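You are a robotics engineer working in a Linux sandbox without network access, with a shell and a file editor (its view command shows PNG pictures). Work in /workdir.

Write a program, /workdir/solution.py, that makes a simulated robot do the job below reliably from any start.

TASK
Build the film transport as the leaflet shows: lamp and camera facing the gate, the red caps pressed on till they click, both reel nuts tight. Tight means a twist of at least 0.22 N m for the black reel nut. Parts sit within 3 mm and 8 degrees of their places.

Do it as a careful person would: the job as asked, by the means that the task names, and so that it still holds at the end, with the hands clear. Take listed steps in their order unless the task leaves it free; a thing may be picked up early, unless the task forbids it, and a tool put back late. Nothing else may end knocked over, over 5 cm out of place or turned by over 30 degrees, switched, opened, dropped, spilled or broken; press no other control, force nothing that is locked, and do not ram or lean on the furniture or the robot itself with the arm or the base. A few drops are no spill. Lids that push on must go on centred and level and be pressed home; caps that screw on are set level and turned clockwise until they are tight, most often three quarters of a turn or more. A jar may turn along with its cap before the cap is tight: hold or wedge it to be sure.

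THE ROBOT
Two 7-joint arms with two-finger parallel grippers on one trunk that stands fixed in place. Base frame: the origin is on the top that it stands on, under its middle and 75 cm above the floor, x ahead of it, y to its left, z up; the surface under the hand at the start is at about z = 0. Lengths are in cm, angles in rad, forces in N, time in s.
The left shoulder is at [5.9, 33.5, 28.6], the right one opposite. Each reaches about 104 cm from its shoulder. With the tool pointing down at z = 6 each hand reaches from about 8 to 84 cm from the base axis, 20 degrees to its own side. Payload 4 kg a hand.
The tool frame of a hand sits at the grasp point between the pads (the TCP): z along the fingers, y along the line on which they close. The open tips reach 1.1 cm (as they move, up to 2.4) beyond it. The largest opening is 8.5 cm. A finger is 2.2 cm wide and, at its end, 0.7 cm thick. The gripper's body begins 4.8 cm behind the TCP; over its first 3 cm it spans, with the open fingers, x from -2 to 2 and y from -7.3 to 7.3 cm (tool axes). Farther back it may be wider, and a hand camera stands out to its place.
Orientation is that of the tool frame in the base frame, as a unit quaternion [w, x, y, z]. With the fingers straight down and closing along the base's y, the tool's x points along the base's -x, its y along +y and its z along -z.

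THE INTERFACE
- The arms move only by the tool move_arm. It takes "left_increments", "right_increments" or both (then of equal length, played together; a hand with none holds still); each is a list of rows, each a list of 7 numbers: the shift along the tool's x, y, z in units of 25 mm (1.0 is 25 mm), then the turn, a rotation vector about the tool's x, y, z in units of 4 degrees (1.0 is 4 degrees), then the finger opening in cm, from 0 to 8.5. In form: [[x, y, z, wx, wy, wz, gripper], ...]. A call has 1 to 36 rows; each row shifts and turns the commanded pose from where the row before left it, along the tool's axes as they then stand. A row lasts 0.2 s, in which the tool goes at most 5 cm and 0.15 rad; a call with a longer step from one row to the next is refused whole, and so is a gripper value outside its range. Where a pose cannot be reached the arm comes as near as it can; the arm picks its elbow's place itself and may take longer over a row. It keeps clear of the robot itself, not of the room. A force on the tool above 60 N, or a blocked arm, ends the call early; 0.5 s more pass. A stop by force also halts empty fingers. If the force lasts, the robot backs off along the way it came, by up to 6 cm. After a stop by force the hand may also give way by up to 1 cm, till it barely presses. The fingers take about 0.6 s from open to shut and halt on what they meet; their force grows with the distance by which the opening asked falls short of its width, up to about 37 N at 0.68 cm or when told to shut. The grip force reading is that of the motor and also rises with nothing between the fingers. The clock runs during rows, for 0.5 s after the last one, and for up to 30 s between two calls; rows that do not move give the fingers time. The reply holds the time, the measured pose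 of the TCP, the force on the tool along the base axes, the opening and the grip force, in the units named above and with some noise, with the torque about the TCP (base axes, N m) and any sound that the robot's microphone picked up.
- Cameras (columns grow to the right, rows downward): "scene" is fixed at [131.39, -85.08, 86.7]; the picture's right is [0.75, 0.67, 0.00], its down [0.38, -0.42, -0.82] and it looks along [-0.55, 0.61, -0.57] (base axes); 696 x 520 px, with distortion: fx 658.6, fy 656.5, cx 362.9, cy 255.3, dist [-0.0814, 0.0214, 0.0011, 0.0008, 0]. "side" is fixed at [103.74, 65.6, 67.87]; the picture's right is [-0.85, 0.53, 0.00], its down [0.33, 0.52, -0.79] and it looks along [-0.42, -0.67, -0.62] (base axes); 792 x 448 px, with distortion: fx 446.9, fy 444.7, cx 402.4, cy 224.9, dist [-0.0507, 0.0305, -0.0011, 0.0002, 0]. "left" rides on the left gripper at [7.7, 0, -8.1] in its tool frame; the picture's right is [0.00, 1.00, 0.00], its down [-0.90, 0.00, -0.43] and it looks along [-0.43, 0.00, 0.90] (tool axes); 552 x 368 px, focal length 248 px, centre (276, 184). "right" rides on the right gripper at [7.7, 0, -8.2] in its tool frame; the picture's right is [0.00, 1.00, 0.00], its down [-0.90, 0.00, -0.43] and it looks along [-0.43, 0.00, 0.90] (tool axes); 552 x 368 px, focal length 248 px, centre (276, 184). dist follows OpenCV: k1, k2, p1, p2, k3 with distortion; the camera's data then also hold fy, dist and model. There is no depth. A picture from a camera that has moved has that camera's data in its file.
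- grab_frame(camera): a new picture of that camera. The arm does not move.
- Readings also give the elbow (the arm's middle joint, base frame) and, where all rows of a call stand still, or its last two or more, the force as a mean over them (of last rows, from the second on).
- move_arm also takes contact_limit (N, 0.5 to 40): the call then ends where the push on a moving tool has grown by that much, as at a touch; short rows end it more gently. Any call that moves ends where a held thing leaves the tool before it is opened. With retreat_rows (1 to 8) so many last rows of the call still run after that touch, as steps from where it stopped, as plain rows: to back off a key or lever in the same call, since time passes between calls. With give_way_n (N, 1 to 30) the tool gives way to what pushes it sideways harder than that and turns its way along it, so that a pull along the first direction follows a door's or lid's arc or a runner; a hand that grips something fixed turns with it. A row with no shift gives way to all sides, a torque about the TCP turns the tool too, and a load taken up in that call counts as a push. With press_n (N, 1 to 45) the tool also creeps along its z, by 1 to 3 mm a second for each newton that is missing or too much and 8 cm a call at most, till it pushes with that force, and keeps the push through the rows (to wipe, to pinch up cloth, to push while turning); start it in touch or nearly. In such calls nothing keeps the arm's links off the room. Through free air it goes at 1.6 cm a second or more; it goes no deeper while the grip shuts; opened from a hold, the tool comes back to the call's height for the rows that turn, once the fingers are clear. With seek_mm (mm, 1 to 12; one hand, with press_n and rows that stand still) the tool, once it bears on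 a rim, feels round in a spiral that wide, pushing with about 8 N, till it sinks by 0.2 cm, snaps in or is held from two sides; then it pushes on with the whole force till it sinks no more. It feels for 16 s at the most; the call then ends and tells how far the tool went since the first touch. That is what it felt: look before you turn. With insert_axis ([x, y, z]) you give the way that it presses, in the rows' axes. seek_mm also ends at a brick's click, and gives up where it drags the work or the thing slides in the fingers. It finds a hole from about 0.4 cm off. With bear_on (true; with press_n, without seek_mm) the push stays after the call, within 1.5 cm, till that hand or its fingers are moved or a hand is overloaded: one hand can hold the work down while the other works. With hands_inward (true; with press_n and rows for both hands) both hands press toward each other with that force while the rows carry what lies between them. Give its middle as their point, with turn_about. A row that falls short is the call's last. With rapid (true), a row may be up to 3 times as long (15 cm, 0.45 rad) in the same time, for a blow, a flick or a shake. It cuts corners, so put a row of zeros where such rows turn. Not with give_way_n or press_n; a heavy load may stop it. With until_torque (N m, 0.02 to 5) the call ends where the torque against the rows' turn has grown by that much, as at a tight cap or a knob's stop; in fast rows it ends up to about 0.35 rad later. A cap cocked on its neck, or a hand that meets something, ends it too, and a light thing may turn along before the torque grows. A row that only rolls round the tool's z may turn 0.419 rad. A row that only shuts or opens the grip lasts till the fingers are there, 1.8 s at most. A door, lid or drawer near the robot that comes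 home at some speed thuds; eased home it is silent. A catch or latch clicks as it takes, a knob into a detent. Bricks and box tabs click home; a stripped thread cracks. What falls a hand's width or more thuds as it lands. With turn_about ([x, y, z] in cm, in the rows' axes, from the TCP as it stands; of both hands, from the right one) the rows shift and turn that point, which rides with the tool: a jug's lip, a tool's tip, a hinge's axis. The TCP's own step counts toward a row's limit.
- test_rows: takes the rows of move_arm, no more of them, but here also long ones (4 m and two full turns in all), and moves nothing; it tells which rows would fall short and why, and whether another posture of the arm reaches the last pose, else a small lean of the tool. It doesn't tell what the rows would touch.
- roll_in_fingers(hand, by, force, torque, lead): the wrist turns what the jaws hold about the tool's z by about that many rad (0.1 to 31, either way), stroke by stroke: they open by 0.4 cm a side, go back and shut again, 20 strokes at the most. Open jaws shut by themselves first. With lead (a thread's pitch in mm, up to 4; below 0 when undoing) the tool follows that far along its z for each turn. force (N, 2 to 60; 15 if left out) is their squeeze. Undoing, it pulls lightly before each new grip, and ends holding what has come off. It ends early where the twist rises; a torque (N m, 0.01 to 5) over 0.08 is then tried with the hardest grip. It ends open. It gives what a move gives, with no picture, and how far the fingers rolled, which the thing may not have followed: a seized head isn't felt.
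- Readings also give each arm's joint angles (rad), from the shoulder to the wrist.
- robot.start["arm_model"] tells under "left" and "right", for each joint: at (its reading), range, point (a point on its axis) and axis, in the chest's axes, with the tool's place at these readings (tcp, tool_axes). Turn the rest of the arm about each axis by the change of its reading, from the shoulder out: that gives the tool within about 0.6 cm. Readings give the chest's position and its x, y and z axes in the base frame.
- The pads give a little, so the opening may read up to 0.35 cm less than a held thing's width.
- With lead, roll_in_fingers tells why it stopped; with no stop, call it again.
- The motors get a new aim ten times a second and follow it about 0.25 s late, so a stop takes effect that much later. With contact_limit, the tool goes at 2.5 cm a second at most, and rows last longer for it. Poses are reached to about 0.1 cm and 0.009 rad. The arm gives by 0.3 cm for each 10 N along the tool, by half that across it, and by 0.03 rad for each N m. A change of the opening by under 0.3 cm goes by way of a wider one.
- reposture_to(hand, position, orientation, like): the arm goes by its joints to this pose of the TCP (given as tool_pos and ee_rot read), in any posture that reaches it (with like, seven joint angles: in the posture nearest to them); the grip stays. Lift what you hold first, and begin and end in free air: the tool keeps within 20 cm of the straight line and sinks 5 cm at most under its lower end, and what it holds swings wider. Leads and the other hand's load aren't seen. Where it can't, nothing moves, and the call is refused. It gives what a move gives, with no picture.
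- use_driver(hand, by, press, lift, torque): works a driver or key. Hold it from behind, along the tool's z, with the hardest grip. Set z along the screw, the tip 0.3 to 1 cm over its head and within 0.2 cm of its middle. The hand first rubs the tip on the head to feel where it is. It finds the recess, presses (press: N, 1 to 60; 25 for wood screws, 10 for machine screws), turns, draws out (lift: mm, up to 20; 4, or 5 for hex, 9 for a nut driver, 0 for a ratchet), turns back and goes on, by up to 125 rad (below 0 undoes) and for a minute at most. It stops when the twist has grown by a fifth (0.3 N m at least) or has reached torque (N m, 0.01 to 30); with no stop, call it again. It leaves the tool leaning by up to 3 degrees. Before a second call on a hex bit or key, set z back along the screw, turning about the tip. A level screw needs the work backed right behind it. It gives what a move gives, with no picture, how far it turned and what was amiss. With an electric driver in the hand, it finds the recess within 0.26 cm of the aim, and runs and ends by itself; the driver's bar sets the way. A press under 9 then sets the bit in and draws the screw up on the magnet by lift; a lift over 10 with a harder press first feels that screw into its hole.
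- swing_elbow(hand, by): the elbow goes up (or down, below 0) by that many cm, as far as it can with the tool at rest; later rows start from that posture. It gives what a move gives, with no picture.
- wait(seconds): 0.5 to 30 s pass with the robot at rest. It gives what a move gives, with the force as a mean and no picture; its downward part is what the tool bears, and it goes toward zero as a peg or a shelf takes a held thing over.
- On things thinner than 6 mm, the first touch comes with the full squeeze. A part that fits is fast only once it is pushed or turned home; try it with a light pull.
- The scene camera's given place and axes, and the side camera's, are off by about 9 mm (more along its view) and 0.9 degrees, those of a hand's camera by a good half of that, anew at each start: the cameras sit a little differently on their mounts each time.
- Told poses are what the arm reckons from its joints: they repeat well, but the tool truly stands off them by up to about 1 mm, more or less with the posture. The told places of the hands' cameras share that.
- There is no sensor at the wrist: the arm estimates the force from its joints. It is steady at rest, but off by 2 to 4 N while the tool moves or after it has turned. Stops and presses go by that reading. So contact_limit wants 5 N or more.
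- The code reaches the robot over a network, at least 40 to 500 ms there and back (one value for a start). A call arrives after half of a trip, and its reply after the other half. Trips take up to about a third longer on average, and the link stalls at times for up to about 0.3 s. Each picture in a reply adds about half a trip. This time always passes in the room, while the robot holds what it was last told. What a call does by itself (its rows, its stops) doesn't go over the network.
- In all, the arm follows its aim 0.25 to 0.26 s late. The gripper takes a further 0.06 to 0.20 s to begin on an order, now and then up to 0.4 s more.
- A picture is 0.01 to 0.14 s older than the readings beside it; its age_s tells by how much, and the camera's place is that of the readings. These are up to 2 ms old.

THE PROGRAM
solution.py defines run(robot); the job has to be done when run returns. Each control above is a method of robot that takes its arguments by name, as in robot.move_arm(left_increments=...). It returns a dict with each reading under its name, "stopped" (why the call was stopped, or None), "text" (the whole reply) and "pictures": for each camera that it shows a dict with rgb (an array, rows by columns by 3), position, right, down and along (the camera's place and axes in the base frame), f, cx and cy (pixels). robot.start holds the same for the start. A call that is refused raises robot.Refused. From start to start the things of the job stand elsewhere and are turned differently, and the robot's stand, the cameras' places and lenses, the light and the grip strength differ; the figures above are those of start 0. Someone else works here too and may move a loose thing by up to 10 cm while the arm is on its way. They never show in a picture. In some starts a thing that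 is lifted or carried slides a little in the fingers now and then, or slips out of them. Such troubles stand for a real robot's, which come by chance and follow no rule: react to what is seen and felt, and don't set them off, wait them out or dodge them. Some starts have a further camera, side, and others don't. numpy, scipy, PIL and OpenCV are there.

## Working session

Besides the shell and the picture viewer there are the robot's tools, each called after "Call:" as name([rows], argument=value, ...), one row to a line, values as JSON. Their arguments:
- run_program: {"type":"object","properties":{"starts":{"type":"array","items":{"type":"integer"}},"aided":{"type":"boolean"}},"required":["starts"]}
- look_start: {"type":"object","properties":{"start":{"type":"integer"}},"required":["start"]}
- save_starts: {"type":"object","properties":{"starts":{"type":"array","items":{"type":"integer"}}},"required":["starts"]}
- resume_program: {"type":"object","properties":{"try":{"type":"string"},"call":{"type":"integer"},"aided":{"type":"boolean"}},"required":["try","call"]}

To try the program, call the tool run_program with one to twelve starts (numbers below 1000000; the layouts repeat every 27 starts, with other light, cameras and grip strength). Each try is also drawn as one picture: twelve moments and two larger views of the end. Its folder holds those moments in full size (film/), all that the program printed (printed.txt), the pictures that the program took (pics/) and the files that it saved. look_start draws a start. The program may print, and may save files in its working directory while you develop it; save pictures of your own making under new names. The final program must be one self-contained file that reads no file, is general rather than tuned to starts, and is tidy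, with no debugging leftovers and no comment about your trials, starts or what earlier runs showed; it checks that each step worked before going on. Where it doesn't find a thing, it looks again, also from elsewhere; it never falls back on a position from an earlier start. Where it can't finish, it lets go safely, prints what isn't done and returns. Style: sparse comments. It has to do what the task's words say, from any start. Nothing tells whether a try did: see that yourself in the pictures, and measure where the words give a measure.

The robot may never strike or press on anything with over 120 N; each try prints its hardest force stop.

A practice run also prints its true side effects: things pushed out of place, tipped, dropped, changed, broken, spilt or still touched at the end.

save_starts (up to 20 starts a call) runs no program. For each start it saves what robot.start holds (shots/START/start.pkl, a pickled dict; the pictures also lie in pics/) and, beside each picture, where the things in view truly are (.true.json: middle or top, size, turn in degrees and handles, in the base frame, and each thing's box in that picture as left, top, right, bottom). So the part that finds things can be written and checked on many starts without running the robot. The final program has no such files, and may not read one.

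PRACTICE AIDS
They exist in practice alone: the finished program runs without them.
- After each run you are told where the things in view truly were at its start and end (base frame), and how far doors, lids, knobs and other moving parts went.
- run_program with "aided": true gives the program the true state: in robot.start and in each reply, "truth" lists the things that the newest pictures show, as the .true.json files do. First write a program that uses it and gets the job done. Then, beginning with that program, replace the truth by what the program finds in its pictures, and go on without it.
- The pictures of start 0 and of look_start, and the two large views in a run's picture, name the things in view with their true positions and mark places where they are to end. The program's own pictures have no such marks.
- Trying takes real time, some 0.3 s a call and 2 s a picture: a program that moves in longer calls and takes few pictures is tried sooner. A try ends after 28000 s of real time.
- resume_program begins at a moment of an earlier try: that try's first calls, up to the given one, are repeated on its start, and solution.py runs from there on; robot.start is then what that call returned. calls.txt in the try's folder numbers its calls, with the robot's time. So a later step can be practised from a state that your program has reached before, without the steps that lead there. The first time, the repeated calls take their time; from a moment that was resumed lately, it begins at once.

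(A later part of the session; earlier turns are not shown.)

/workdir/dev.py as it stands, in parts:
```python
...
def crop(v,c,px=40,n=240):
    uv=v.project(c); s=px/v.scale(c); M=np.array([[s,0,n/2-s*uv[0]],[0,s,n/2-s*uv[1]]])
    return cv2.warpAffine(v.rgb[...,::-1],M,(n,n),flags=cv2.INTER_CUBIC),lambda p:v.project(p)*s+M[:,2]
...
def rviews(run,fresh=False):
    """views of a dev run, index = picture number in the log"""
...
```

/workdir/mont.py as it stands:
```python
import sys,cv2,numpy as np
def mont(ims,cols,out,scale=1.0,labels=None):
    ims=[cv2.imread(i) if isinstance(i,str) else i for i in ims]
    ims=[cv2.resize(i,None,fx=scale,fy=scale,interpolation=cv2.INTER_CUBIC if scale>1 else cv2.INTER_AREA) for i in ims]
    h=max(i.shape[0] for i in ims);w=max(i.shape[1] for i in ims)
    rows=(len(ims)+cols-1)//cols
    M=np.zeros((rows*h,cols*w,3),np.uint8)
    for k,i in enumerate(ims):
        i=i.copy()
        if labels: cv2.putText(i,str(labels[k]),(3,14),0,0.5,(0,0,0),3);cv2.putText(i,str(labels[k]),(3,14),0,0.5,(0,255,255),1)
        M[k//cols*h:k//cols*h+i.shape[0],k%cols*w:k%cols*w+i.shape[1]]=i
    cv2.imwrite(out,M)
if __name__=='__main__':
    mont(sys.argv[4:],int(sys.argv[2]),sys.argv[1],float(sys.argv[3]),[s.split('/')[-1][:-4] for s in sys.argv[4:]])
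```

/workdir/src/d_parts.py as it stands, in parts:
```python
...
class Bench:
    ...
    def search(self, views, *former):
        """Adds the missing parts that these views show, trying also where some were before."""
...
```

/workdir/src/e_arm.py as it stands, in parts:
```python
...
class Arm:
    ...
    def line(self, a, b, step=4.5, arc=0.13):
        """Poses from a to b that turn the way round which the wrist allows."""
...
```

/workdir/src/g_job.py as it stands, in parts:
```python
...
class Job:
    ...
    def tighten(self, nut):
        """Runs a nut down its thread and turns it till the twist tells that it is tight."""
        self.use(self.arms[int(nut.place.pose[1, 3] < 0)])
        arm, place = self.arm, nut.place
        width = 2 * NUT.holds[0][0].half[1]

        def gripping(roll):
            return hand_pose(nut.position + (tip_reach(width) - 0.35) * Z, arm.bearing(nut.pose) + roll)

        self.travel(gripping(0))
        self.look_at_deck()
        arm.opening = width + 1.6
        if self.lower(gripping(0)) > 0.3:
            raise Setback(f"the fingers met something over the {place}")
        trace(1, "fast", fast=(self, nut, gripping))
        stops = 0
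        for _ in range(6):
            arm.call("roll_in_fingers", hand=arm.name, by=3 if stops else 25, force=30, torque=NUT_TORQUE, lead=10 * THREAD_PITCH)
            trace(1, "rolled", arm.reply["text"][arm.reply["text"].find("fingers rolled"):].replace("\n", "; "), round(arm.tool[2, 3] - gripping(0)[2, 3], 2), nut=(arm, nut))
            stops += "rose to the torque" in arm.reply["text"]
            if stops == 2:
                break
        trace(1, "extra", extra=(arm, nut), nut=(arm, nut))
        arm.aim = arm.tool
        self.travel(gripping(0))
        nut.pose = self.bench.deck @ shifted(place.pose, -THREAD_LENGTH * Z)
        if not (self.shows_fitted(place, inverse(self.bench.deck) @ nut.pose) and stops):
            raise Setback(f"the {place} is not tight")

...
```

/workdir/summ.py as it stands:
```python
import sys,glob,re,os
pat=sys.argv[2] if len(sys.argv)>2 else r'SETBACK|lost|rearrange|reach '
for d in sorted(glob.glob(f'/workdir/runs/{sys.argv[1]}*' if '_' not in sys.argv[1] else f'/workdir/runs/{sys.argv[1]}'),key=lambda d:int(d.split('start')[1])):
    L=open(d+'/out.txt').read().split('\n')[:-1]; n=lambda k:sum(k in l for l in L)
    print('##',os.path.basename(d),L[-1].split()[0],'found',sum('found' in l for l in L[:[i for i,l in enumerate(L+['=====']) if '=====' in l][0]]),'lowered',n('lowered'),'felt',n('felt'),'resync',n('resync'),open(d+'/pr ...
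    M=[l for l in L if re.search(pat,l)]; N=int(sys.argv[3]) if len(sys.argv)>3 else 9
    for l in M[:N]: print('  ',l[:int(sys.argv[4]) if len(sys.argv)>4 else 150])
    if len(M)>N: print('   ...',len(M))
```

Call:
run_program(starts=[0,1,3,4,5,6,7,12,15,25], aided=true)

```text
start 0: the program ran to its end; ended at 1270 s after 540 calls; force stops 0; side effects: none; picture: runs/011_start0/film.png
truly, at the start (base frame, cm): reel platter middle [46.5, -29.8, 2.0], turned 90.0 degrees; yellow film core middle [68.8, 37.2, 0.8], turned -64.0 degrees; brass spacer middle [57.2, 30.9, 1.6], turned 66.0 degrees; white guide roller middle [70.9, -35.5, 2.1], turned -110.0 degrees; reel platter middle [46.5, 23.8, 2.0], turned 90.0 degrees; blue film core middle [60.1, -28.5, 1.9], turned 100.0 degrees; brass spacer middle [50.7, 32.1, 0.5], turned 2.0 degrees; white guide roller middle [44.5, 32.2, 1.5], turned -69.0 degrees; green cleaning roller middle [37.5, 27.9, 2.1], turned -43.0 degrees; film sprocket middle [51.0, -38.2, 1.6], turned 168.0 degrees; film gate middle [61.5, -20.9, 3.4], turned -3.0 degrees; pressure plate middle [55.8, 18.8, 1.6], turned 146.0 degrees; lamp house middle [71.9, -27.8, 3.4], turned 10.0 degrees; scanner camera middle [69.5, 29.2, 3.5], turned -1.0 degrees; black reel nut middle [59.8, -41.1, 0.7], turned -82.0 degrees; black reel nut middle [71.8, 22.4, 1.8], turned -85.0 degrees
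truly, at the end (base frame, cm): reel platter middle [52.7, -12.7, 5.9], turned 120.0 degrees; yellow film core middle [52.7, -12.7, 6.1], turned -109.0 degrees; brass spacer middle [63.6, -15.6, 4.6], turned 22.0 degrees; white guide roller middle [63.6, -15.6, 6.1], turned -109.0 degrees; reel platter middle [52.7, 6.8, 5.9], turned 60.0 degrees; blue film core middle [52.7, 6.8, 6.1], turned 145.0 degrees; brass spacer middle [63.6, 9.7, 4.6], turned 76.0 degrees; white guide roller middle [63.6, 9.6, 6.1], turned -176.0 degrees; green cleaning roller middle [61.1, -10.0, 6.1], turned -59.0 degrees; film sprocket middle [61.2, 4.0, 6.1], turned -72.0 degrees; film gate middle [59.8, -3.0, 5.4], turned -90.0 degrees; pressure plate middle [59.8, -3.0, 7.2], turned 90.0 degrees; lamp house middle [64.1, -3.0, 5.4], turned 90.0 degrees; scanner camera middle [52.3, -3.0, 5.5], turned 90.0 degrees; black reel nut middle [52.7, -12.8, 7.6], turned -86.0 degrees; black reel nut middle [52.7, 6.8, 7.6], turned -116.0 degrees

start 1: the program ran to its end; ended at 436 s after 214 calls; force stops 0; side effects: none; picture: runs/011_start1/film.png
truly, at the start (base frame, cm): reel platter middle [38.6, -32.7, 2.0], turned -107.0 degrees; yellow film core middle [65.7, 36.1, 0.8], turned 9.0 degrees; brass spacer middle [69.7, -25.7, 1.6], turned -112.0 degrees; white guide roller middle [64.2, -42.5, 1.0], turned 106.0 degrees; reel platter middle [40.5, 32.1, 1.8], turned 5.0 degrees; blue film core middle [51.4, -37.5, 1.7], turned 83.0 degrees; brass spacer middle [41.5, 16.8, 1.6], turned -30.0 degrees; white guide roller middle [71.7, 25.9, 1.5], turned -79.0 degrees; green cleaning roller middle [65.2, 10.1, 2.1], turned -76.0 degrees; film sprocket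 middle [71.5, -37.2, 1.6], turned 5.0 degrees; film gate middle [65.9, -1.1, 3.4], turned -142.0 degrees; pressure plate middle [69.4, 13.2, 1.5], turned -93.0 degrees; lamp house middle [68.6, -30.5, 3.4], turned 14.0 degrees; scanner camera middle [57.1, 34.2, 2.4], turned -28.0 degrees; black reel nut middle [51.0, -24.0, 1.8], turned 90.0 degrees; black reel nut middle [49.2, 34.7, 0.7], turned 136.0 degrees
truly, at the end (base frame, cm): reel platter middle [38.6, -32.7, 2.0], turned -107.0 degrees; yellow film core middle [65.7, 36.1, 0.8], turned 9.0 degrees; brass spacer middle [69.7, -25.7, 1.6], turned -112.0 degrees; white guide roller middle [64.2, -42.5, 1.0], turned 106.0 degrees; reel platter middle [40.5, 32.1, 1.8], turned 5.0 degrees; blue film core middle [51.4, -37.5, 1.7], turned 83.0 degrees; brass spacer middle [41.5, 16.8, 1.6], turned -30.0 degrees; white guide roller middle [71.7, 25.9, 1.5], turned -79.0 degrees; green cleaning roller middle [65.2, 3.7, 2.1], turned -75.0 degrees; film sprocket middle [71.5, -37.2, 1.6], turned 5.0 degrees; film gate middle [54.8, -3.0, 5.4], turned -90.0 degrees; pressure plate middle [62.3, 26.0, 1.6], turned -80.0 degrees; lamp house middle [68.6, -30.5, 3.4], turned 14.0 degrees; scanner camera middle [57.1, 34.2, 2.4], turned -28.0 degrees; black reel nut middle [51.0, -24.0, 1.8], turned 90.0 degrees; black reel nut middle [49.2, 34.7, 0.7], turned 136.0 degrees
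Stopped, as the pressure plate could not be fitted. Not done: pressure plate, camera, lamp house, brass spacer on the left, brass spacer on the right, white roller on the left, white roller on the right, sprocket on the left, green roller on the right, red cap on the left, red cap on the right, red cap on the left, red cap on the right, reel platter on the left, reel platter on the right, blue core on the left, yellow core on the right, reel nut on the left, reel nut on the right

start 3: the program ran to its end; ended at 554 s after 275 calls; force stops 0; side effects: none; picture: runs/011_start3/film.png
truly, at the start (base frame, cm): reel platter middle [35.1, -34.2, 2.0], turned -111.0 degrees; yellow film core middle [56.5, 31.7, 1.7], turned -105.0 degrees; brass spacer middle [41.5, 15.0, 1.6], turned -74.0 degrees; white guide roller middle [46.8, -39.5, 1.2], turned -1.0 degrees; reel platter middle [41.5, 23.8, 2.0], turned 90.0 degrees; blue film core middle [55.9, -42.8, 0.8], turned 124.0 degrees; brass spacer middle [69.1, 3.1, 1.6], turned 54.0 degrees; white guide roller middle [38.4, 32.8, 1.0], turned 81.0 degrees; green cleaning roller middle [46.4, 34.9, 1.0], turned 91.0 degrees; film sprocket middle [49.1, -33.1, 2.1], turned -80.0 degrees; film gate middle [55.6, -23.4, 3.4], turned 7.0 degrees; pressure plate middle [63.0, 15.7, 1.6], turned 102.0 degrees; lamp house middle [45.2, -25.5, 3.4], turned -89.0 degrees; scanner camera middle [70.4, 35.6, 2.4], turned 167.0 degrees; black reel nut middle [66.2, -39.9, 0.7], turned -160.0 degrees; black reel nut middle [59.4, 23.1, 1.8], turned -78.0 degrees
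truly, at the end (base frame, cm): reel platter middle [35.1, -34.2, 2.0], turned -111.0 degrees; yellow film core middle [56.5, 31.7, 1.7], turned -105.0 degrees; brass spacer middle [41.5, 15.0, 1.6], turned -74.0 degrees; white guide roller middle [46.8, -39.5, 1.2], turned -1.0 degrees; reel platter middle [41.5, 23.8, 2.0], turned 90.0 degrees; blue film core middle [55.9, -42.8, 0.8], turned 124.0 degrees; brass spacer middle [69.1, 3.1, 1.6], turned 54.0 degrees; white guide roller middle [38.4, 32.8, 1.0], turned 81.0 degrees; green cleaning roller middle [46.4, 34.9, 1.0], turned 91.0 degrees; film sprocket middle [49.1, -33.1, 2.1], turned -80.0 degrees; film gate middle [54.8, -3.0, 5.4], turned -90.0 degrees; pressure plate middle [52.7, 17.9, 1.6], turned -101.0 degrees; lamp house middle [45.2, -25.5, 3.4], turned -89.0 degrees; scanner camera middle [70.4, 35.6, 2.4], turned 167.0 degrees; black reel nut middle [66.2, -39.9, 0.7], turned -160.0 degrees; black reel nut middle [59.4, 23.1, 1.8], turned -78.0 degrees
Stopped, as the pressure plate could not be fitted. Not done: pressure plate, camera, lamp house, brass spacer on the left, brass spacer on the right, white roller on the left, white roller on the right, sprocket on the left, green roller on the right, red cap on the left, red cap on the right, red cap on the left, red cap on the right, reel platter on the left, reel platter on the right, blue core on the left, yellow core on the right, reel nut on the left, reel nut on the right

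start 4: the program ran to its end; ended at 700 s after 390 calls; force stops 0; side effects: none; picture: runs/011_start4/film.png
truly, at the start (base frame, cm): reel platter middle [46.5, -34.8, 2.0], turned 90.0 degrees; yellow film core middle [62.8, 20.1, 1.9], turned 81.0 degrees; brass spacer middle [59.6, 14.8, 1.6], turned 1.0 degrees; white guide roller middle [72.3, -35.5, 2.1], turned -50.0 degrees; reel platter middle [40.4, 23.2, 2.0], turned 125.0 degrees; blue film core middle [50.5, -44.8, 0.8], turned -46.0 degrees; brass spacer middle [74.1, -5.1, 1.6], turned 113.0 degrees; white guide roller middle [69.1, 6.2, 2.1], turned -95.0 degrees; green cleaning roller middle [56.9, 30.7, 1.0], turned -164.0 degrees; film sprocket middle [67.6, -27.2, 2.1], turned 57.0 degrees; film gate middle [70.1, -17.0, 3.4], turned -114.0 degrees; pressure plate middle [50.3, 27.7, 2.1], turned 70.0 degrees; lamp house middle [58.1, -35.4, 3.4], turned -72.0 degrees; scanner camera middle [72.0, 18.3, 3.5], turned 101.0 degrees; black reel nut middle [41.7, -43.7, 1.0], turned 42.0 degrees; black reel nut middle [63.0, 27.9, 0.7], turned -14.0 degrees
truly, at the end (base frame, cm): reel platter middle [46.5, -34.8, 2.0], turned 90.0 degrees; yellow film core middle [62.8, 20.1, 1.9], turned 81.0 degrees; brass spacer middle [63.6, 4.6, 4.6], turned -28.0 degrees; white guide roller middle [63.7, -20.6, 6.1], turned -35.0 degrees; reel platter middle [40.4, 23.2, 2.0], turned 125.0 degrees; blue film core middle [50.5, -44.8, 0.8], turned -46.0 degrees; brass spacer middle [63.6, -20.6, 4.6], turned 65.0 degrees; white guide roller middle [63.6, 4.6, 6.1], turned -126.0 degrees; green cleaning roller middle [61.2, -15.0, 6.1], turned 166.0 degrees; film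 sprocket middle [61.2, -1.0, 6.1], turned 105.0 degrees; film gate middle [59.8, -8.0, 5.4], turned 90.0 degrees; pressure plate middle [59.8, -8.0, 7.2], turned 90.0 degrees; lamp house middle [64.1, -8.1, 5.4], turned 90.0 degrees; scanner camera middle [52.4, -8.1, 5.5], turned 90.0 degrees; black reel nut middle [41.7, -43.7, 1.0], turned 42.0 degrees; black reel nut middle [63.0, 27.9, 0.7], turned -14.0 degrees
Stopped, as the red cap on the right could not be fitted. Not done: red cap on the right, reel platter on the left, reel platter on the right, blue core on the left, yellow core on the right, reel nut on the left, reel nut on the right

start 5: the program ran to its end; ended at 1133 s after 583 calls; force stops 0; side effects: filmdeck leaflet is still touched; picture: runs/011_start5/film.png
truly, at the start (base frame, cm): reel platter middle [41.5, -34.8, 2.0], turned 90.0 degrees; yellow film core middle [52.0, 31.1, 0.8], turned 53.0 degrees; brass spacer middle [55.5, -28.8, 1.6], turned 81.0 degrees; white guide roller middle [32.5, -36.5, 2.1], turned -22.0 degrees; reel platter middle [35.3, 26.3, 2.0], turned -135.0 degrees; blue film core middle [64.4, -39.0, 1.9], turned 160.0 degrees; brass spacer middle [61.1, 24.9, 1.6], turned -94.0 degrees; white guide roller middle [43.1, 12.0, 2.1], turned 134.0 degrees; green cleaning roller middle [63.3, 29.9, 1.0], turned -147.0 degrees; film sprocket middle [70.3, -18.5, 2.1], turned -1.0 degrees; film gate middle [69.6, -29.3, 3.4], turned -147.0 degrees; pressure plate middle [70.8, 27.7, 2.1], turned 81.0 degrees; lamp house middle [43.4, -45.7, 1.6], turned 147.0 degrees; scanner camera middle [53.9, 21.9, 3.5], turned -22.0 degrees; black reel nut middle [56.4, -43.9, 0.7], turned 170.0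 degrees; black reel nut middle [53.4, 10.7, 1.8], turned 8.0 degrees
truly, at the end (base frame, cm): reel platter middle [47.8, -17.8, 5.9], turned 105.0 degrees; yellow film core middle [47.8, -17.8, 6.1], turned 6.0 degrees; brass spacer middle [58.6, -20.6, 4.6], turned 95.0 degrees; white guide roller middle [58.6, -20.6, 6.1], turned 68.0 degrees; reel platter middle [47.7, 1.8, 5.9], turned -157.0 degrees; blue film core middle [47.8, 1.8, 6.1], turned -153.0 degrees; brass spacer middle [58.6, 4.6, 4.6], turned -97.0 degrees; white guide roller middle [58.6, 4.6, 6.1], turned 117.0 degrees; green cleaning roller middle [56.2, -15.0, 6.1], turned 168.0 degrees; film sprocket middle [56.2, -1.0, 6.1], turned 15.0 degrees; film gate middle [54.9, -8.0, 5.4], turned -90.0 degrees; pressure plate middle [54.9, -8.1, 7.2], turned 90.0 degrees; lamp house middle [59.2, -8.0, 5.4], turned 90.0 degrees; scanner camera middle [47.3, -8.0, 5.5], turned 90.0 degrees; black reel nut middle [47.7, -17.8, 7.6], turned -128.0 degrees; black reel nut middle [47.7, 1.8, 7.6], turned 9.0 degrees
Stopped, as the right arm falls short. Not done: reel nut on the right

start 6: the program ran to its end; ended at 374 s after 183 calls; force stops 0; side effects: none; picture: runs/011_start6/film.png
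truly, at the start (base frame, cm): reel platter middle [46.5, -29.8, 2.0], turned 90.0 degrees; yellow film core middle [50.1, 22.0, 1.9], turned 155.0 degrees; brass spacer middle [53.1, -21.5, 1.6], turned 56.0 degrees; white guide roller middle [37.7, -32.9, 2.1], turned 144.0 degrees; reel platter middle [36.9, 25.7, 2.0], turned 134.0 degrees; blue film core middle [65.2, -30.2, 1.9], turned -69.0 degrees; brass spacer middle [67.2, 22.3, 1.6], turned -69.0 degrees; white guide roller middle [73.7, 21.0, 2.1], turned -93.0 degrees; green cleaning roller middle [47.3, 33.7, 1.0], turned 39.0 degrees; film sprocket middle [47.4, -38.7, 1.0], turned -41.0 degrees; film gate middle [73.0, -17.6, 3.4], turned -87.0 degrees; pressure plate middle [61.8, 19.2, 1.6], turned 94.0 degrees; lamp house middle [58.2, -22.5, 3.4], turned 150.0 degrees; scanner camera middle [73.4, 34.8, 2.0], turned 164.0 degrees; black reel nut middle [55.6, -38.8, 0.7], turned 18.0 degrees; black reel nut middle [66.5, 17.0, 1.8], turned 170.0 degrees
truly, at the end (base frame, cm): reel platter middle [46.5, -29.8, 2.0], turned 90.0 degrees; yellow film core middle [50.1, 22.0, 1.9], turned 155.0 degrees; brass spacer middle [53.1, -21.5, 1.6], turned 56.0 degrees; white guide roller middle [37.7, -32.9, 2.1], turned 144.0 degrees; reel platter middle [36.9, 25.7, 2.0], turned 134.0 degrees; blue film core middle [65.2, -30.2, 1.9], turned -69.0 degrees; brass spacer middle [67.2, 22.3, 1.6], turned -69.0 degrees; white guide roller middle [73.7, 21.0, 2.1], turned -93.0 degrees; green cleaning roller middle [47.3, 33.7, 1.0], turned 39.0 degrees; film sprocket middle [47.4, -38.7, 1.0], turned -41.0 degrees; film gate middle [59.8, -3.1, 5.4], turned -91.0 degrees; pressure plate middle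 [59.5, 25.9, 1.6], turned -40.0 degrees; lamp house middle [58.2, -22.5, 3.4], turned 150.0 degrees; scanner camera middle [73.4, 34.8, 2.0], turned 164.0 degrees; black reel nut middle [55.6, -38.8, 0.7], turned 18.0 degrees; black reel nut middle [66.5, 17.0, 1.8], turned 170.0 degrees
Stopped, as the pressure plate could not be fitted. Not done: pressure plate, camera, lamp house, brass spacer on the left, brass spacer on the right, white roller on the left, white roller on the right, sprocket on the left, green roller on the right, red cap on the left, red cap on the right, red cap on the left, red cap on the right, reel platter on the left, reel platter on the right, blue core on the left, yellow core on the right, reel nut on the left, reel nut on the right

start 7: the program ran to its end; ended at 1331 s after 543 calls; force stops 0; side effects: none; picture: runs/011_start7/film.png
truly, at the start (base frame, cm): reel platter middle [49.2, -34.2, 2.0], turned -177.0 degrees; yellow film core middle [57.0, 24.3, 1.9], turned -4.0 degrees; brass spacer middle [72.9, 20.7, 1.6], turned -97.0 degrees; white guide roller middle [65.8, -24.1, 2.1], turned -178.0 degrees; reel platter middle [46.3, 33.4, 1.7], turned -160.0 degrees; blue film core middle [72.0, -38.3, 1.5], turned 143.0 degrees; brass spacer middle [70.7, -18.2, 1.6], turned 103.0 degrees; white guide roller middle [68.9, 35.4, 1.0], turned 81.0 degrees; green cleaning roller middle [75.3, 4.0, 2.1], turned 76.0 degrees; film sprocket middle [70.9, -13.2, 2.1], turned -178.0 degrees; film gate middle [74.0, -23.1, 3.4], turned -31.0 degrees; pressure plate middle [58.6, 31.4, 1.4], turned 21.0 degrees; lamp house middle [62.2, -40.3, 1.6], turned 166.0 degrees; scanner camera middle [73.8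, 26.9, 3.5], turned 127.0 degrees; black reel nut middle [58.0, -22.4, 1.8], turned 56.0 degrees; black reel nut middle [58.6, 17.7, 1.8], turned -5.0 degrees
truly, at the end (base frame, cm): reel platter middle [52.7, -12.8, 5.9], turned -137.0 degrees; yellow film core middle [52.7, -12.8, 6.1], turned -32.0 degrees; brass spacer middle [63.7, 9.6, 4.6], turned -159.0 degrees; white guide roller middle [63.6, -15.5, 6.1], turned -163.0 degrees; reel platter middle [52.7, 6.8, 5.9], turned 174.0 degrees; blue film core middle [52.7, 6.9, 6.1], turned -135.0 degrees; brass spacer middle [63.7, -15.6, 4.6], turned 133.0 degrees; white guide roller middle [63.6, 9.6, 6.1], turned 75.0 degrees; green cleaning roller middle [61.3, -10.0, 6.1], turned 60.0 degrees; film sprocket middle [61.2, 4.0, 6.1], turned -163.0 degrees; film gate middle [59.8, -3.0, 5.4], turned 90.0 degrees; pressure plate middle [59.9, -2.9, 7.2], turned 90.0 degrees; lamp house middle [64.2, -3.0, 5.4], turned 90.0 degrees; scanner camera middle [52.4, -3.0, 5.5], turned 90.0 degrees; black reel nut middle [52.7, -12.8, 7.6], turned -37.0 degrees; black reel nut middle [52.8, 6.8, 7.6], turned -67.0 degrees

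start 12: the program ran to its end; ended at 1346 s after 635 calls; force stops 0; side effects: none; picture: runs/011_start12/film.png
truly, at the start (base frame, cm): reel platter middle [37.3, -32.4, 2.0], turned -22.0 degrees; yellow film core middle [57.0, 26.2, 1.9], turned 90.0 degrees; brass spacer middle [76.6, 22.7, 0.5], turned 43.0 degrees; white guide roller middle [71.4, -28.3, 2.1], turned 116.0 degrees; reel platter middle [48.1, 27.9, 2.0], turned -174.0 degrees; blue film core middle [62.4, -26.1, 1.9], turned 54.0 degrees; brass spacer middle [59.1, 17.8, 1.6], turned -32.0 degrees; white guide roller middle [37.0, 26.9, 2.1], turned 94.0 degrees; green cleaning roller middle [73.1, 12.3, 2.1], turned 170.0 degrees; film sprocket middle [72.6, -22.4, 2.1], turned -123.0 degrees; film gate middle [64.8, -40.9, 1.1], turned -5.0 degrees; pressure plate middle [63.7, 35.6, 2.1], turned 165.0 degrees; lamp house middle [46.2, -21.5, 3.4], turned 101.0 degrees; scanner camera middle [69.5, 27.0, 3.5], turned -92.0 degrees; black reel nut middle [55.0, -38.9, 0.7], turned -24.0 degrees; black reel nut middle [69.1, 33.6, 0.7], turned -30.0 degrees
truly, at the end (base frame, cm): reel platter middle [52.7, -12.8, 5.9], turned 62.0 degrees; yellow film core middle [52.8, -12.7, 6.1], turned 60.0 degrees; brass spacer middle [63.6, 9.5, 4.6], turned 43.0 degrees; white guide roller middle [63.6, -15.6, 6.1], turned 130.0 degrees; reel platter middle [52.7, 6.8, 5.9], turned 161.0 degrees; blue film core middle [52.8, 6.9, 6.1], turned 86.0 degrees; brass spacer middle [63.6, -15.6, 4.6], turned -70.0 degrees; white guide roller middle [63.6, 9.6, 6.1], turned 141.0 degrees; green cleaning roller middle [61.2, -10.0, 6.1], turned 114.0 degrees; film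 sprocket middle [61.2, 4.0, 6.1], turned -108.0 degrees; film gate middle [59.9, -3.0, 5.4], turned 90.0 degrees; pressure plate middle [59.9, -3.0, 7.2], turned 90.0 degrees; lamp house middle [64.1, -3.0, 5.4], turned 90.0 degrees; scanner camera middle [52.3, -3.0, 5.5], turned 90.0 degrees; black reel nut middle [52.7, -12.8, 7.6], turned 45.0 degrees; black reel nut middle [52.7, 6.8, 7.6], turned -35.0 degrees

start 15: the program ran to its end; ended at 1335 s after 560 calls; force stops 0; side effects: none; picture: runs/011_start15/film.png
truly, at the start (base frame, cm): reel platter middle [46.5, -19.8, 2.0], turned 90.0 degrees; yellow film core middle [73.6, 18.0, 1.9], turned 52.0 degrees; brass spacer middle [49.4, 26.3, 1.6], turned 143.0 degrees; white guide roller middle [69.2, -20.9, 2.1], turned 173.0 degrees; reel platter middle [46.5, 33.8, 2.0], turned 90.0 degrees; blue film core middle [57.1, -18.6, 1.9], turned 158.0 degrees; brass spacer middle [76.6, 0.6, 0.5], turned -50.0 degrees; white guide roller middle [41.8, 42.5, 1.0], turned -94.0 degrees; green cleaning roller middle [64.4, 31.3, 2.1], turned 110.0 degrees; film sprocket middle [72.6, -11.7, 2.1], turned -56.0 degrees; film gate middle [63.7, -28.9, 2.9], turned -111.0 degrees; pressure plate middle [64.1, 42.4, 2.1], turned 158.0 degrees; lamp house middle [71.1, -29.3, 1.6], turned 178.0 degrees; scanner camera middle [71.8, 41.5, 3.5], turned -12.0 degrees; black reel nut middle [48.9, -30.6, 0.7], turned 141.0 degrees; black reel nut middle [56.2, 44.7, 0.7], turned 137.0 degrees
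truly, at the end (base frame, cm): reel platter middle [52.7, -2.8, 5.9], turned 120.0 degrees; yellow film core middle [52.7, -2.8, 6.1], turned 36.0 degrees; brass spacer middle [63.6, 19.5, 4.6], turned 143.0 degrees; white guide roller middle [63.6, -5.6, 6.1], turned -158.0 degrees; reel platter middle [52.7, 16.8, 5.9], turned 71.0 degrees; blue film core middle [52.7, 16.7, 6.1], turned -179.0 degrees; brass spacer middle [63.6, -5.6, 4.6], turned -52.0 degrees; white guide roller middle [63.6, 19.5, 6.1], turned 162.0 degrees; green cleaning roller middle [61.2, -0.1, 6.1], turned 80.0 degrees; film sprocket middle [61.2, 13.9, 6.1], turned -27.0 degrees; film gate middle [59.8, 7.0, 5.4], turned -90.0 degrees; pressure plate middle [59.8, 6.9, 7.2], turned 90.0 degrees; lamp house middle [64.1, 6.9, 5.4], turned 90.0 degrees; scanner camera middle [52.3, 6.9, 5.5], turned 90.0 degrees; black reel nut middle [52.7, -2.8, 7.6], turned 88.0 degrees; black reel nut middle [52.7, 16.8, 7.6], turned 40.0 degrees

start 25: the program ran to its end; ended at 354 s after 198 calls; force stops 0; side effects: none; picture: runs/011_start25/film.png
truly, at the start (base frame, cm): reel platter middle [57.1, -30.1, 2.0], turned -11.0 degrees; yellow film core middle [54.9, 19.2, 1.9], turned 142.0 degrees; brass spacer middle [74.9, -5.4, 1.6], turned -154.0 degrees; white guide roller middle [76.8, -30.3, 1.5], turned 143.0 degrees; reel platter middle [43.6, 22.1, 2.0], turned -147.0 degrees; blue film core middle [63.3, -46.8, 0.8], turned -165.0 degrees; brass spacer middle [76.8, -1.0, 0.7], turned 86.0 degrees; white guide roller middle [64.5, 28.9, 1.2], turned 3.0 degrees; green cleaning roller middle [58.7, 29.9, 1.0], turned -117.0 degrees; film sprocket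 middle [67.1, -31.9, 2.1], turned -180.0 degrees; film gate middle [60.8, -40.9, 3.4], turned -7.0 degrees; pressure plate middle [73.4, 29.1, 2.1], turned -47.0 degrees; lamp house middle [71.4, -37.5, 3.4], turned 90.0 degrees; scanner camera middle [70.9, 18.7, 3.5], turned 133.0 degrees; black reel nut middle [75.2, -45.9, 0.7], turned -168.0 degrees; black reel nut middle [57.0, 11.7, 1.8], turned 170.0 degrees
truly, at the end (base frame, cm): reel platter middle [57.1, -30.1, 2.0], turned -11.0 degrees; yellow film core middle [54.9, 19.2, 1.9], turned 142.0 degrees; brass spacer middle [74.9, -5.4, 1.6], turned -154.0 degrees; white guide roller middle [76.8, -30.3, 1.5], turned 143.0 degrees; reel platter middle [43.6, 22.1, 2.0], turned -147.0 degrees; blue film core middle [63.3, -46.8, 0.8], turned -165.0 degrees; brass spacer middle [76.8, -1.0, 0.7], turned 86.0 degrees; white guide roller middle [64.5, 28.9, 1.2], turned 3.0 degrees; green cleaning roller middle [58.7, 29.9, 1.0], turned -117.0 degrees; film sprocket middle [67.1, -31.9, 2.1], turned -180.0 degrees; film gate middle [59.8, -8.1, 5.4], turned 90.0 degrees; pressure plate middle [59.8, -8.1, 7.2], turned -90.0 degrees; lamp house middle [64.1, -8.1, 5.4], turned 90.0 degrees; scanner camera middle [52.4, -8.0, 5.5], turned 90.0 degrees; black reel nut middle [75.2, -45.9, 0.7], turned -168.0 degrees; black reel nut middle [57.0, 11.7, 1.8], turned 170.0 degrees
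Stopped, as the brass spacer on the left could not be fitted. Not done: brass spacer on the left, brass spacer on the right, white roller on the left, white roller on the right, sprocket on the left, green roller on the right, red cap on the left, red cap on the right, red cap on the left, red cap on the right, reel platter on the left, reel platter on the right, blue core on the left, yellow core on the right, reel nut on the left, reel nut on the right
```

```bash
cd /workdir && python3 summ.py 011
```

```text
## 011_start0 [1266|29m|p116] found 21 lowered 20 felt 5 resync 7 
## 011_start1 [422|10m|p69] found 21 lowered 1 felt 0 resync 1 ller on the right, sprocket on the left, green roller on the right, red cap on the left, red cap on the right, red cap on the left, red cap on the right, reel platter on the left, reel platter on the right, blue core on the left, yellow core on the right, reel nut on the left, reel nut on the right
   [161|5m|p30] rearrange green roller [54.66 23.99 2.1 ] [0. 0. 1.]
   [172|5m|p31] lost plate rack [66.8 17.16 1.85] 0.22
   [183|6m|p34] rearrange green roller [54.66 23.99 2.1 ] [0. 0. 1.]
   [194|6m|p35] lost plate rack [66.73 17.06 1.85] 0.23
   [204|6m|p38] rearrange green roller [54.66 23.99 2.1 ] [0. 0. 1.]
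   [223|6m|p39] SETBACK the fingers did not get the green roller
   [236|7m|p42] rearrange red cap [54.66 23.99 1.8 ] [0. 0. 1.]
   [276|7m|p47] rearrange red cap [48.9 20. 1.8] [0. 0. 1.]
   [315|8m|p52] SETBACK the pressure plate cannot be gripped where it lies
   ... 14
## 011_start3 [540|11m|p78] found 21 lowered 1 felt 0 resync 0 ller on the right, sprocket on the left, green roller on the right, red cap on the left, red cap on the right, red cap on the left, red cap on the right, reel platter on the left, reel platter on the right, blue core on the left, yellow core on the right, reel nut on the left, reel nut on the right
   [166|5m|p31] rearrange pressure plate [52.72 17.93 1.57] [-0.63 -0.75 0.17]
   [209|6m|p36] rearrange pressure plate [52.72 17.93 1.57] [-0.97 0.17 0.17]
   [247|6m|p41] rearrange pressure plate [52.72 17.93 1.57] [-0.97 0.17 0.17]
   [286|7m|p46] rearrange pressure plate [52.72 17.93 1.57] [-0.97 0.17 0.17]
   [325|8m|p51] rearrange pressure plate [52.72 17.93 1.57] [-0.97 0.17 0.17]
   [365|8m|p56] rearrange pressure plate [52.72 17.93 1.57] [-0.97 0.17 0.17]
   [405|9m|p61] rearrange pressure plate [52.72 17.93 1.57] [-0.97 0.17 0.17]
   [445|9m|p66] rearrange pressure plate [52.72 17.93 1.57] [-0.97 0.17 0.17]
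   [485|10m|p71] rearrange pressure plate [52.72 17.93 1.57] [-0.97 0.17 0.17]
   ... 10
## 011_start4 [694|15m|p104] found 21 lowered 13 felt 2 resync 4 Stopped, as the red cap on the right could not be fitted. Not done: red cap on the right, reel platter on the left, reel platter on the right, blue core on the left, yellow core on the right, reel nut on the left, reel nut on the right
   [132|4m|p25] SETBACK the right arm stopped: stopped in row 5 (right hand): the held thing left the tool; the commanded pose is now the measured one
   [163|5m|p31] rearrange film gate [ 55.67 -29.02 3.5 ] [-0.5 0.87 0. ]
   [185|5m|p32] SETBACK the right arm stopped: stopped in row 8 (right hand): the held thing left the tool; the commanded pose is now the measured one
   [588|13m|p77] SETBACK the red cap cannot be gripped where it lies
   [600|13m|p80] SETBACK the red cap cannot be gripped where it lies
   [611|13m|p83] SETBACK the red cap cannot be gripped where it lies
   [623|14m|p86] SETBACK the red cap cannot be gripped where it lies
   [635|14m|p89] SETBACK the red cap cannot be gripped where it lies
   [647|14m|p92] SETBACK the red cap cannot be gripped where it lies
   ... 13
## 011_start5 [1133|28m|p115] found 21 lowered 20 felt 3 resync 37 Stopped, as the right arm falls short. Not done: reel nut on the right
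   [222|6m|p40] rearrange lamp house [ 52.65 -35.14 3.4 ] [0. 0. 1.]
   [678|15m|p91] lost blue core [ 64.31 -39.05 1.9 ] 0.0
   [1098|27m|p115] SETBACK the right arm falls short
   [1101|27m|p115] SETBACK the right arm falls short
   [1105|27m|p115] SETBACK the right arm falls short
   [1108|27m|p115] SETBACK the right arm falls short
   [1112|27m|p115] SETBACK the right arm falls short
   [1115|27m|p115] SETBACK the right arm falls short
   [1119|27m|p115] SETBACK the right arm falls short
   ... 12
## 011_start6 [370|8m|p67] found 21 lowered 1 felt 0 resync 0 ller on the right, sprocket on the left, green roller on the right, red cap on the left, red cap on the right, red cap on the left, red cap on the right, reel platter on the left, reel platter on the right, blue core on the left, yellow core on the right, reel nut on the left, reel nut on the right
   [160|4m|p30] rearrange pressure plate [59.51 26.08 1.57] [-0.63 -0.75 0.17]
   [206|5m|p36] lost plate rack [71.67 17.09 1.85] 0.25
   [226|5m|p40] lost plate rack [71.6 17.03 1.85] 0.25
   [246|6m|p44] lost plate rack [71.58 17.02 1.85] 0.26
   [267|6m|p48] lost plate rack [71.59 17.03 1.85] 0.26
   [287|7m|p52] lost plate rack [71.59 17.02 1.85] 0.28
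   [308|7m|p56] lost plate rack [71.6 17.03 1.85] 0.26
   [328|7m|p60] lost plate rack [71.6 17.01 1.85] 0.26
   [348|8m|p64] lost plate rack [71.59 17.03 1.85] 0.27
   ... 10
## 011_start7 [1327|32m|p114] found 21 lowered 20 felt 9 resync 4 
   [286|8m|p39] rearrange lamp house [ 61.57 -31.89 3.4 ] [0. 0. 1.]
## 011_start12 [1343|33m|p138] found 21 lowered 21 felt 9 resync 5 
   [131|4m|p27] rearrange film gate [ 53.78 -23.99 3.4 ] [0. 0. 1.]
   [176|5m|p32] rearrange film gate [ 53.78 -23.99 3.5 ] [-0.77 0.64 0. ]
   [219|6m|p37] rearrange film gate [ 48.04 -28. 3.4 ] [0. 0. 1.]
   [569|13m|p71] SETBACK the fingers did not get the green roller
   [614|14m|p78] lost plate rack [71.61 16.93 2.1 ] 0.27
   [755|17m|p94] lost yellow core [56.88 26.11 1.9 ] 0.16
   [773|18m|p98] lost yellow core [56.88 26.08 1.9 ] 0.15
   [790|18m|p102] lost yellow core [56.88 26.08 1.9 ] 0.15
   [808|18m|p106] lost yellow core [56.88 26.09 1.9 ] 0.15
## 011_start15 [1331|31m|p119] found 21 lowered 20 felt 5 resync 5 
   [314|8m|p42] rearrange lamp house [ 65.18 -14.15 3.4 ] [0. 0. 1.]
   [622|14m|p72] lost plate rack [71.71 26.91 1.85] 0.27
   [689|15m|p79] SETBACK the fingers did not get the red cap
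## 011_start25 [348|9m|p67] found 21 lowered 4 felt 4 resync 0 ller on the right, sprocket on the left, green roller on the right, red cap on the left, red cap on the right, red cap on the left, red cap on the right, reel platter on the left, reel platter on the right, blue core on the left, yellow core on the right, reel nut on the left, reel nut on the right
   [249|7m|p40] SETBACK the brass spacer cannot be gripped where it lies
   [260|7m|p43] SETBACK the brass spacer cannot be gripped where it lies
   [271|7m|p46] SETBACK the brass spacer cannot be gripped where it lies
   [282|8m|p49] SETBACK the brass spacer cannot be gripped where it lies
   [293|8m|p52] SETBACK the brass spacer cannot be gripped where it lies
   [304|8m|p55] SETBACK the brass spacer cannot be gripped where it lies
   [315|8m|p58] SETBACK the brass spacer cannot be gripped where it lies
   [326|8m|p61] SETBACK the brass spacer cannot be gripped where it lies
   [337|8m|p64] SETBACK the brass spacer cannot be gripped where it lies
   ... 10
```

```bash
cd /workdir && sed -i 's/\[-300:\].strip()/[:70].strip()/' summ.py && grep -hE "rolled|extra" runs/011_start{0,5,7,12,15}/out.txt | sed -e 's/stopped: the twist at the wrist rose to the torque asked for/TQ/; s/fingers rolled//' | cut -c1-150; grep -E "^\[(10[5-9][0-9])\|" runs/011_start5/all.txt | cut -c1-200 | head -14
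```

```text
[1041|23m|p105] rolled : 6.65; strokes: 5; TQ -0.07 [-0.1 0.06 0.16] 0 -91.0
[1054|24m|p106] rolled : 0.017; strokes: 2; TQ -0.06 [-0.1 0.06 0.16] 0 -96.0
[1068|24m|p107] extra : 0.279; strokes: 2; TQ [-0.1 0.06 0.16] 0 -117.0
[1234|28m|p113] rolled : 6.842; strokes: 5; TQ -0.01 [0.01 0.1 0.16] 0 -60.0
[1247|29m|p114] rolled : 0.017; strokes: 2; TQ -0.01 [0.01 0.1 0.16] 0 -61.0
[1262|29m|p115] extra : 0.279; strokes: 2; TQ [0.01 0.1 0.16] 0 -86.0
[892|21m|p105] rolled : 6.859; strokes: 5; TQ -0.07 [ 0.07 -0.09 0.16] 0 27.0
[904|21m|p106] rolled : 0.035; strokes: 2; TQ -0.07 [ 0.07 -0.09 0.16] 0 23.0
[914|21m|p107] extra : 2.007; strokes: 2 [ 0.07 -0.09 0.16] 0 9.0
[1062|26m|p113] rolled : 6.126; strokes: 4; TQ -0.0 [ 0.08 -0.04 0.16] 0 -107.0
[1074|26m|p114] rolled : 0.035; strokes: 2; TQ -0.0 [ 0.08 -0.04 0.16] 0 -112.0
[1092|27m|p115] extra : 2.007; strokes: 2 [ 0.08 -0.04 0.16] 0 -128.0
[1104|26m|p103] rolled : 6.65; strokes: 5; TQ -0.01 [0.1 0.12 0.16] 0 -46.0
[1117|27m|p104] rolled : 0.017; strokes: 2; TQ -0.0 [0.1 0.12 0.16] 0 -48.0
[1131|27m|p105] extra : 0.279; strokes: 2; TQ [0. 0.12 0.16] 0 -67.0
[1292|32m|p111] rolled : 5.952; strokes: 4; TQ -0.15 [0.16 0.05 0.16] 0 -12.0
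[1305|32m|p112] rolled : 0.017; strokes: 2; TQ -0.15 [0.16 0.05 0.16] 0 -15.0
[1319|32m|p113] extra : 0.279; strokes: 2; TQ [0.16 0.05 0.16] 0 -37.0
[1126|27m|p127] rolled : 5.969; strokes: 5; TQ 0.17 [-0.09 -0.1 0.16] 0 -14.0
[1139|27m|p128] rolled : 0.0; strokes: 2; TQ 0.16 [-0.09 -0.1 0.16] 0 -15.0
[1152|28m|p129] extra : 0.279; strokes: 2; TQ [-0.09 -0.1 0.16] 0 -35.0
[1314|32m|p135] rolled : 6.842; strokes: 5; TQ -0.03 [-0.04 0.03 0.16] 0 65.0
[1326|32m|p136] rolled : 0.017; strokes: 2; TQ -0.03 [-0.04 0.03 0.16] 0 63.0
[1339|33m|p137] extra : 0.017; strokes: 2; TQ [-0.04 0.03 0.16] 0 45.0
[1104|25m|p108] rolled : 6.842; strokes: 5; TQ 0.01 [-0.06 -0.09 0.16] 0 51.0
[1116|25m|p109] rolled : 0.017; strokes: 2; TQ -0.0 [-0.06 -0.09 0.16] 0 47.0
[1127|26m|p110] extra : 2.007; strokes: 2 [-0.06 -0.09 0.16] 0 40.0
[1300|31m|p116] rolled : 6.667; strokes: 5; TQ -0.0 [-0.02 -0.07 0.16] 0 99.0
[1312|31m|p117] rolled : 0.035; strokes: 2; TQ -0.0 [-0.02 -0.07 0.16] 0 95.0
[1323|31m|p118] extra : 2.007; strokes: 2 [-0.02 -0.07 0.16] 0 88.0
[1062|26m|p112] roll_in_fingers r {'hand': 'right', 'by': 25, 'force': 30, 'torque': 0.34, 'lead': 1.25} [ 47.77 -17.79 9.75] F [0. 0.9 2.6] w 5.21 J [ 0.7 0.6 0.5 1.8 -0.4 0.8 -2.1] fingers rolled: 6
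[1062|26m|p113] rolled fingers rolled: 6.126; strokes: 4; stopped: the twist at the wrist rose to the torque asked for -0.0 [ 0.08 -0.04 0.16] 0 -107.0
[1074|26m|p113] roll_in_fingers r {'hand': 'right', 'by': 3, 'force': 30, 'torque': 0.34, 'lead': 1.25} [ 47.77 -17.79 9.75] F [ 1.4 -0.1 4.3] w 5.21 J [ 0.7 0.6 0.5 1.8 -0.4 0.8 -2.2] fingers rolled:
[1074|26m|p114] rolled fingers rolled: 0.035; strokes: 2; stopped: the twist at the wrist rose to the torque asked for -0.0 [ 0.08 -0.04 0.16] 0 -112.0
[1092|27m|p114] roll_in_fingers r {'hand': 'right', 'by': 2, 'force': 30, 'torque': 0.6, 'lead': 1.25} [ 47.69 -17.82 9.81] F [2.9 2.6 7.8] w 5.23 J [ 0.9 0.7 0.8 1.8 -0.6 0.9 -2.9] fingers rolled: 2.
[1092|27m|p115] extra fingers rolled: 2.007; strokes: 2 [ 0.08 -0.04 0.16] 0 -128.0
[1094|27m|p115] move_arm r {'right_increments': 2} [ 47.67 -17.84 12.72] F [2.9 3.4 6. ] w 5.16 J [ 0.9 0.7 0.9 1.8 -0.6 1. -2.9] 
[1096|27m|p115] move_arm r {'right_increments': 26} [ 47.6 -17.79 12.94] F [ 4.4 5.4 10.4] w 8.52 J [ 1. 1.5 2.1 1.8 -1.4 2.1 -3.1] right hand out of reach, approached as far as the arm can: row 7 (ro
[1096|27m|p115] resync [-0.18 0.05 0.15 -0. -0.01 2.04]
[1097|27m|p115] move_arm r {'right_increments': 19} [ 47.48 -17.94 12.9 ] F [ 3.5 4.7 10.6] w 8.52 J [ 1. 1.5 2.1 1.8 -1.4 2.1 -3.1] right hand out of reach, approached as far as the arm can: row 1 (r
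[1097|27m|p115] resync [-0.3 -0.1 0.11 -0. -0.02 2.03]
[1098|27m|p115] move_arm r {'right_increments': 19} [ 47.5 -17.97 12.83] F [4.3 3.9 9.6] w 8.52 J [ 1. 1.5 2.1 1.8 -1.4 2.1 -3.1] right hand out of reach, approached as far as the arm can: row 1 (row 
[1098|27m|p115] resync [-0.28 -0.13 0.04 -0. -0.02 2.03]
[1098|27m|p115] SETBACK the right arm falls short
```

```bash
cd /workdir && ls runs/011_start5/film; python3 -c "
import cv2
a=cv2.imread('runs/011_start5/film.png'); cv2.imwrite('v/a.png',a[400:])"
```

```text
00_0s.png
01_52s.png
02_77s.png
03_149s.png
04_190s.png
05_267s.png
06_335s.png
07_484s.png
08_598s.png
09_826s.png
10_994s.png
11_1133s.png
```

View /workdir/v/a.png

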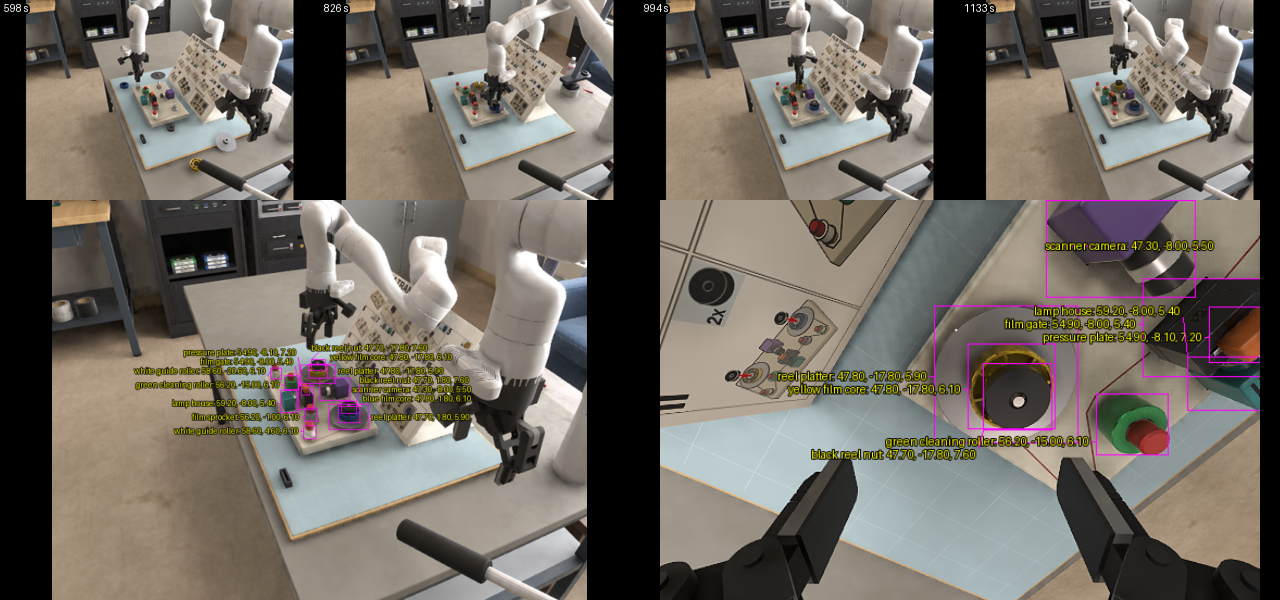

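```bash
cd /workdir
cat > t10.py <<'E'
from dev import *
import re
ims=[]
for run,pics,c in(('011_start4',(75,76,77),None),('011_start25',(38,39,40),None),('011_start12',(94,),(56.9,26.1,1.9)),('011_start6',(40,),(71.6,17,1.85)),('011_start1',(28,29),(69.4,13.2,1.5))):
    V,_,_=rviews(run)
    if c is None:
        l=[l for l in open(f'runs/{run}/out.txt') if f'p{pics[-1]}] found' in l][0]; print(l); c=eval(re.sub(r'(?<=[\d.]) +',',',l[l.rindex('['):l.rindex(']')+1]))
    for i in pics: ims.append(crop(V[i],np.array(c,float),22,250)[0])
mont(ims,5,'v/a.png')
for d in sorted(glob.glob('runs/011_*')):
    J=[]
    for l in open(d+'/all.txt'):
        if 'fast' in l: break
        m=re.search(r' J \[([^\]]*)\]',l)
        if m and int(l[1:l.index('|')])>30: J.append([float(x) for x in m.group(1).split()])
    J=np.array(J); print(d,J[np.abs(J[:,2]).argmax()],np.abs(J[:,6]).max())
E
python3 t10.py
```

```text
[588|13m|p77] found red cap [ 65.46 -43.36 0.9 ] 90 0.82

[249|7m|p40] found brass spacer [76.72 -1.01 0.78] 90 0.66

runs/011_start0 [ 1.1  1.   1.2  1.5 -0.9  1.3 -1.9] 2.1
runs/011_start1 [ 0.   0.6 -0.5  1.8  0.3  0.9  1.3] 1.6
runs/011_start12 [ 1.1  1.1  1.3  1.5 -1.   1.3 -1.8] 2.2
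runs/011_start15 [ 1.   1.   1.3  1.7 -1.   1.3 -1.8] 2.4
runs/011_start25 [ 0.4  0.8 -0.4  1.1  0.3  1.2  0.7] 1.7
runs/011_start3 [-0.1  0.7 -0.6  1.6  0.4  1.   1.6] 1.7
runs/011_start4 [ 0.2  1.  -0.7  0.9  0.6  1.4  2.5] 2.5
runs/011_start5 [ 0.1  1.1 -1.3  1.5  1.1  1.3  1.8] 2.4
runs/011_start6 [ 1.4  1.4  1.7  1.8 -1.   0.9 -0.5] 2.0
runs/011_start7 [ 1.1  1.   1.2  1.5 -1.   1.3 -1.9] 2.0
```

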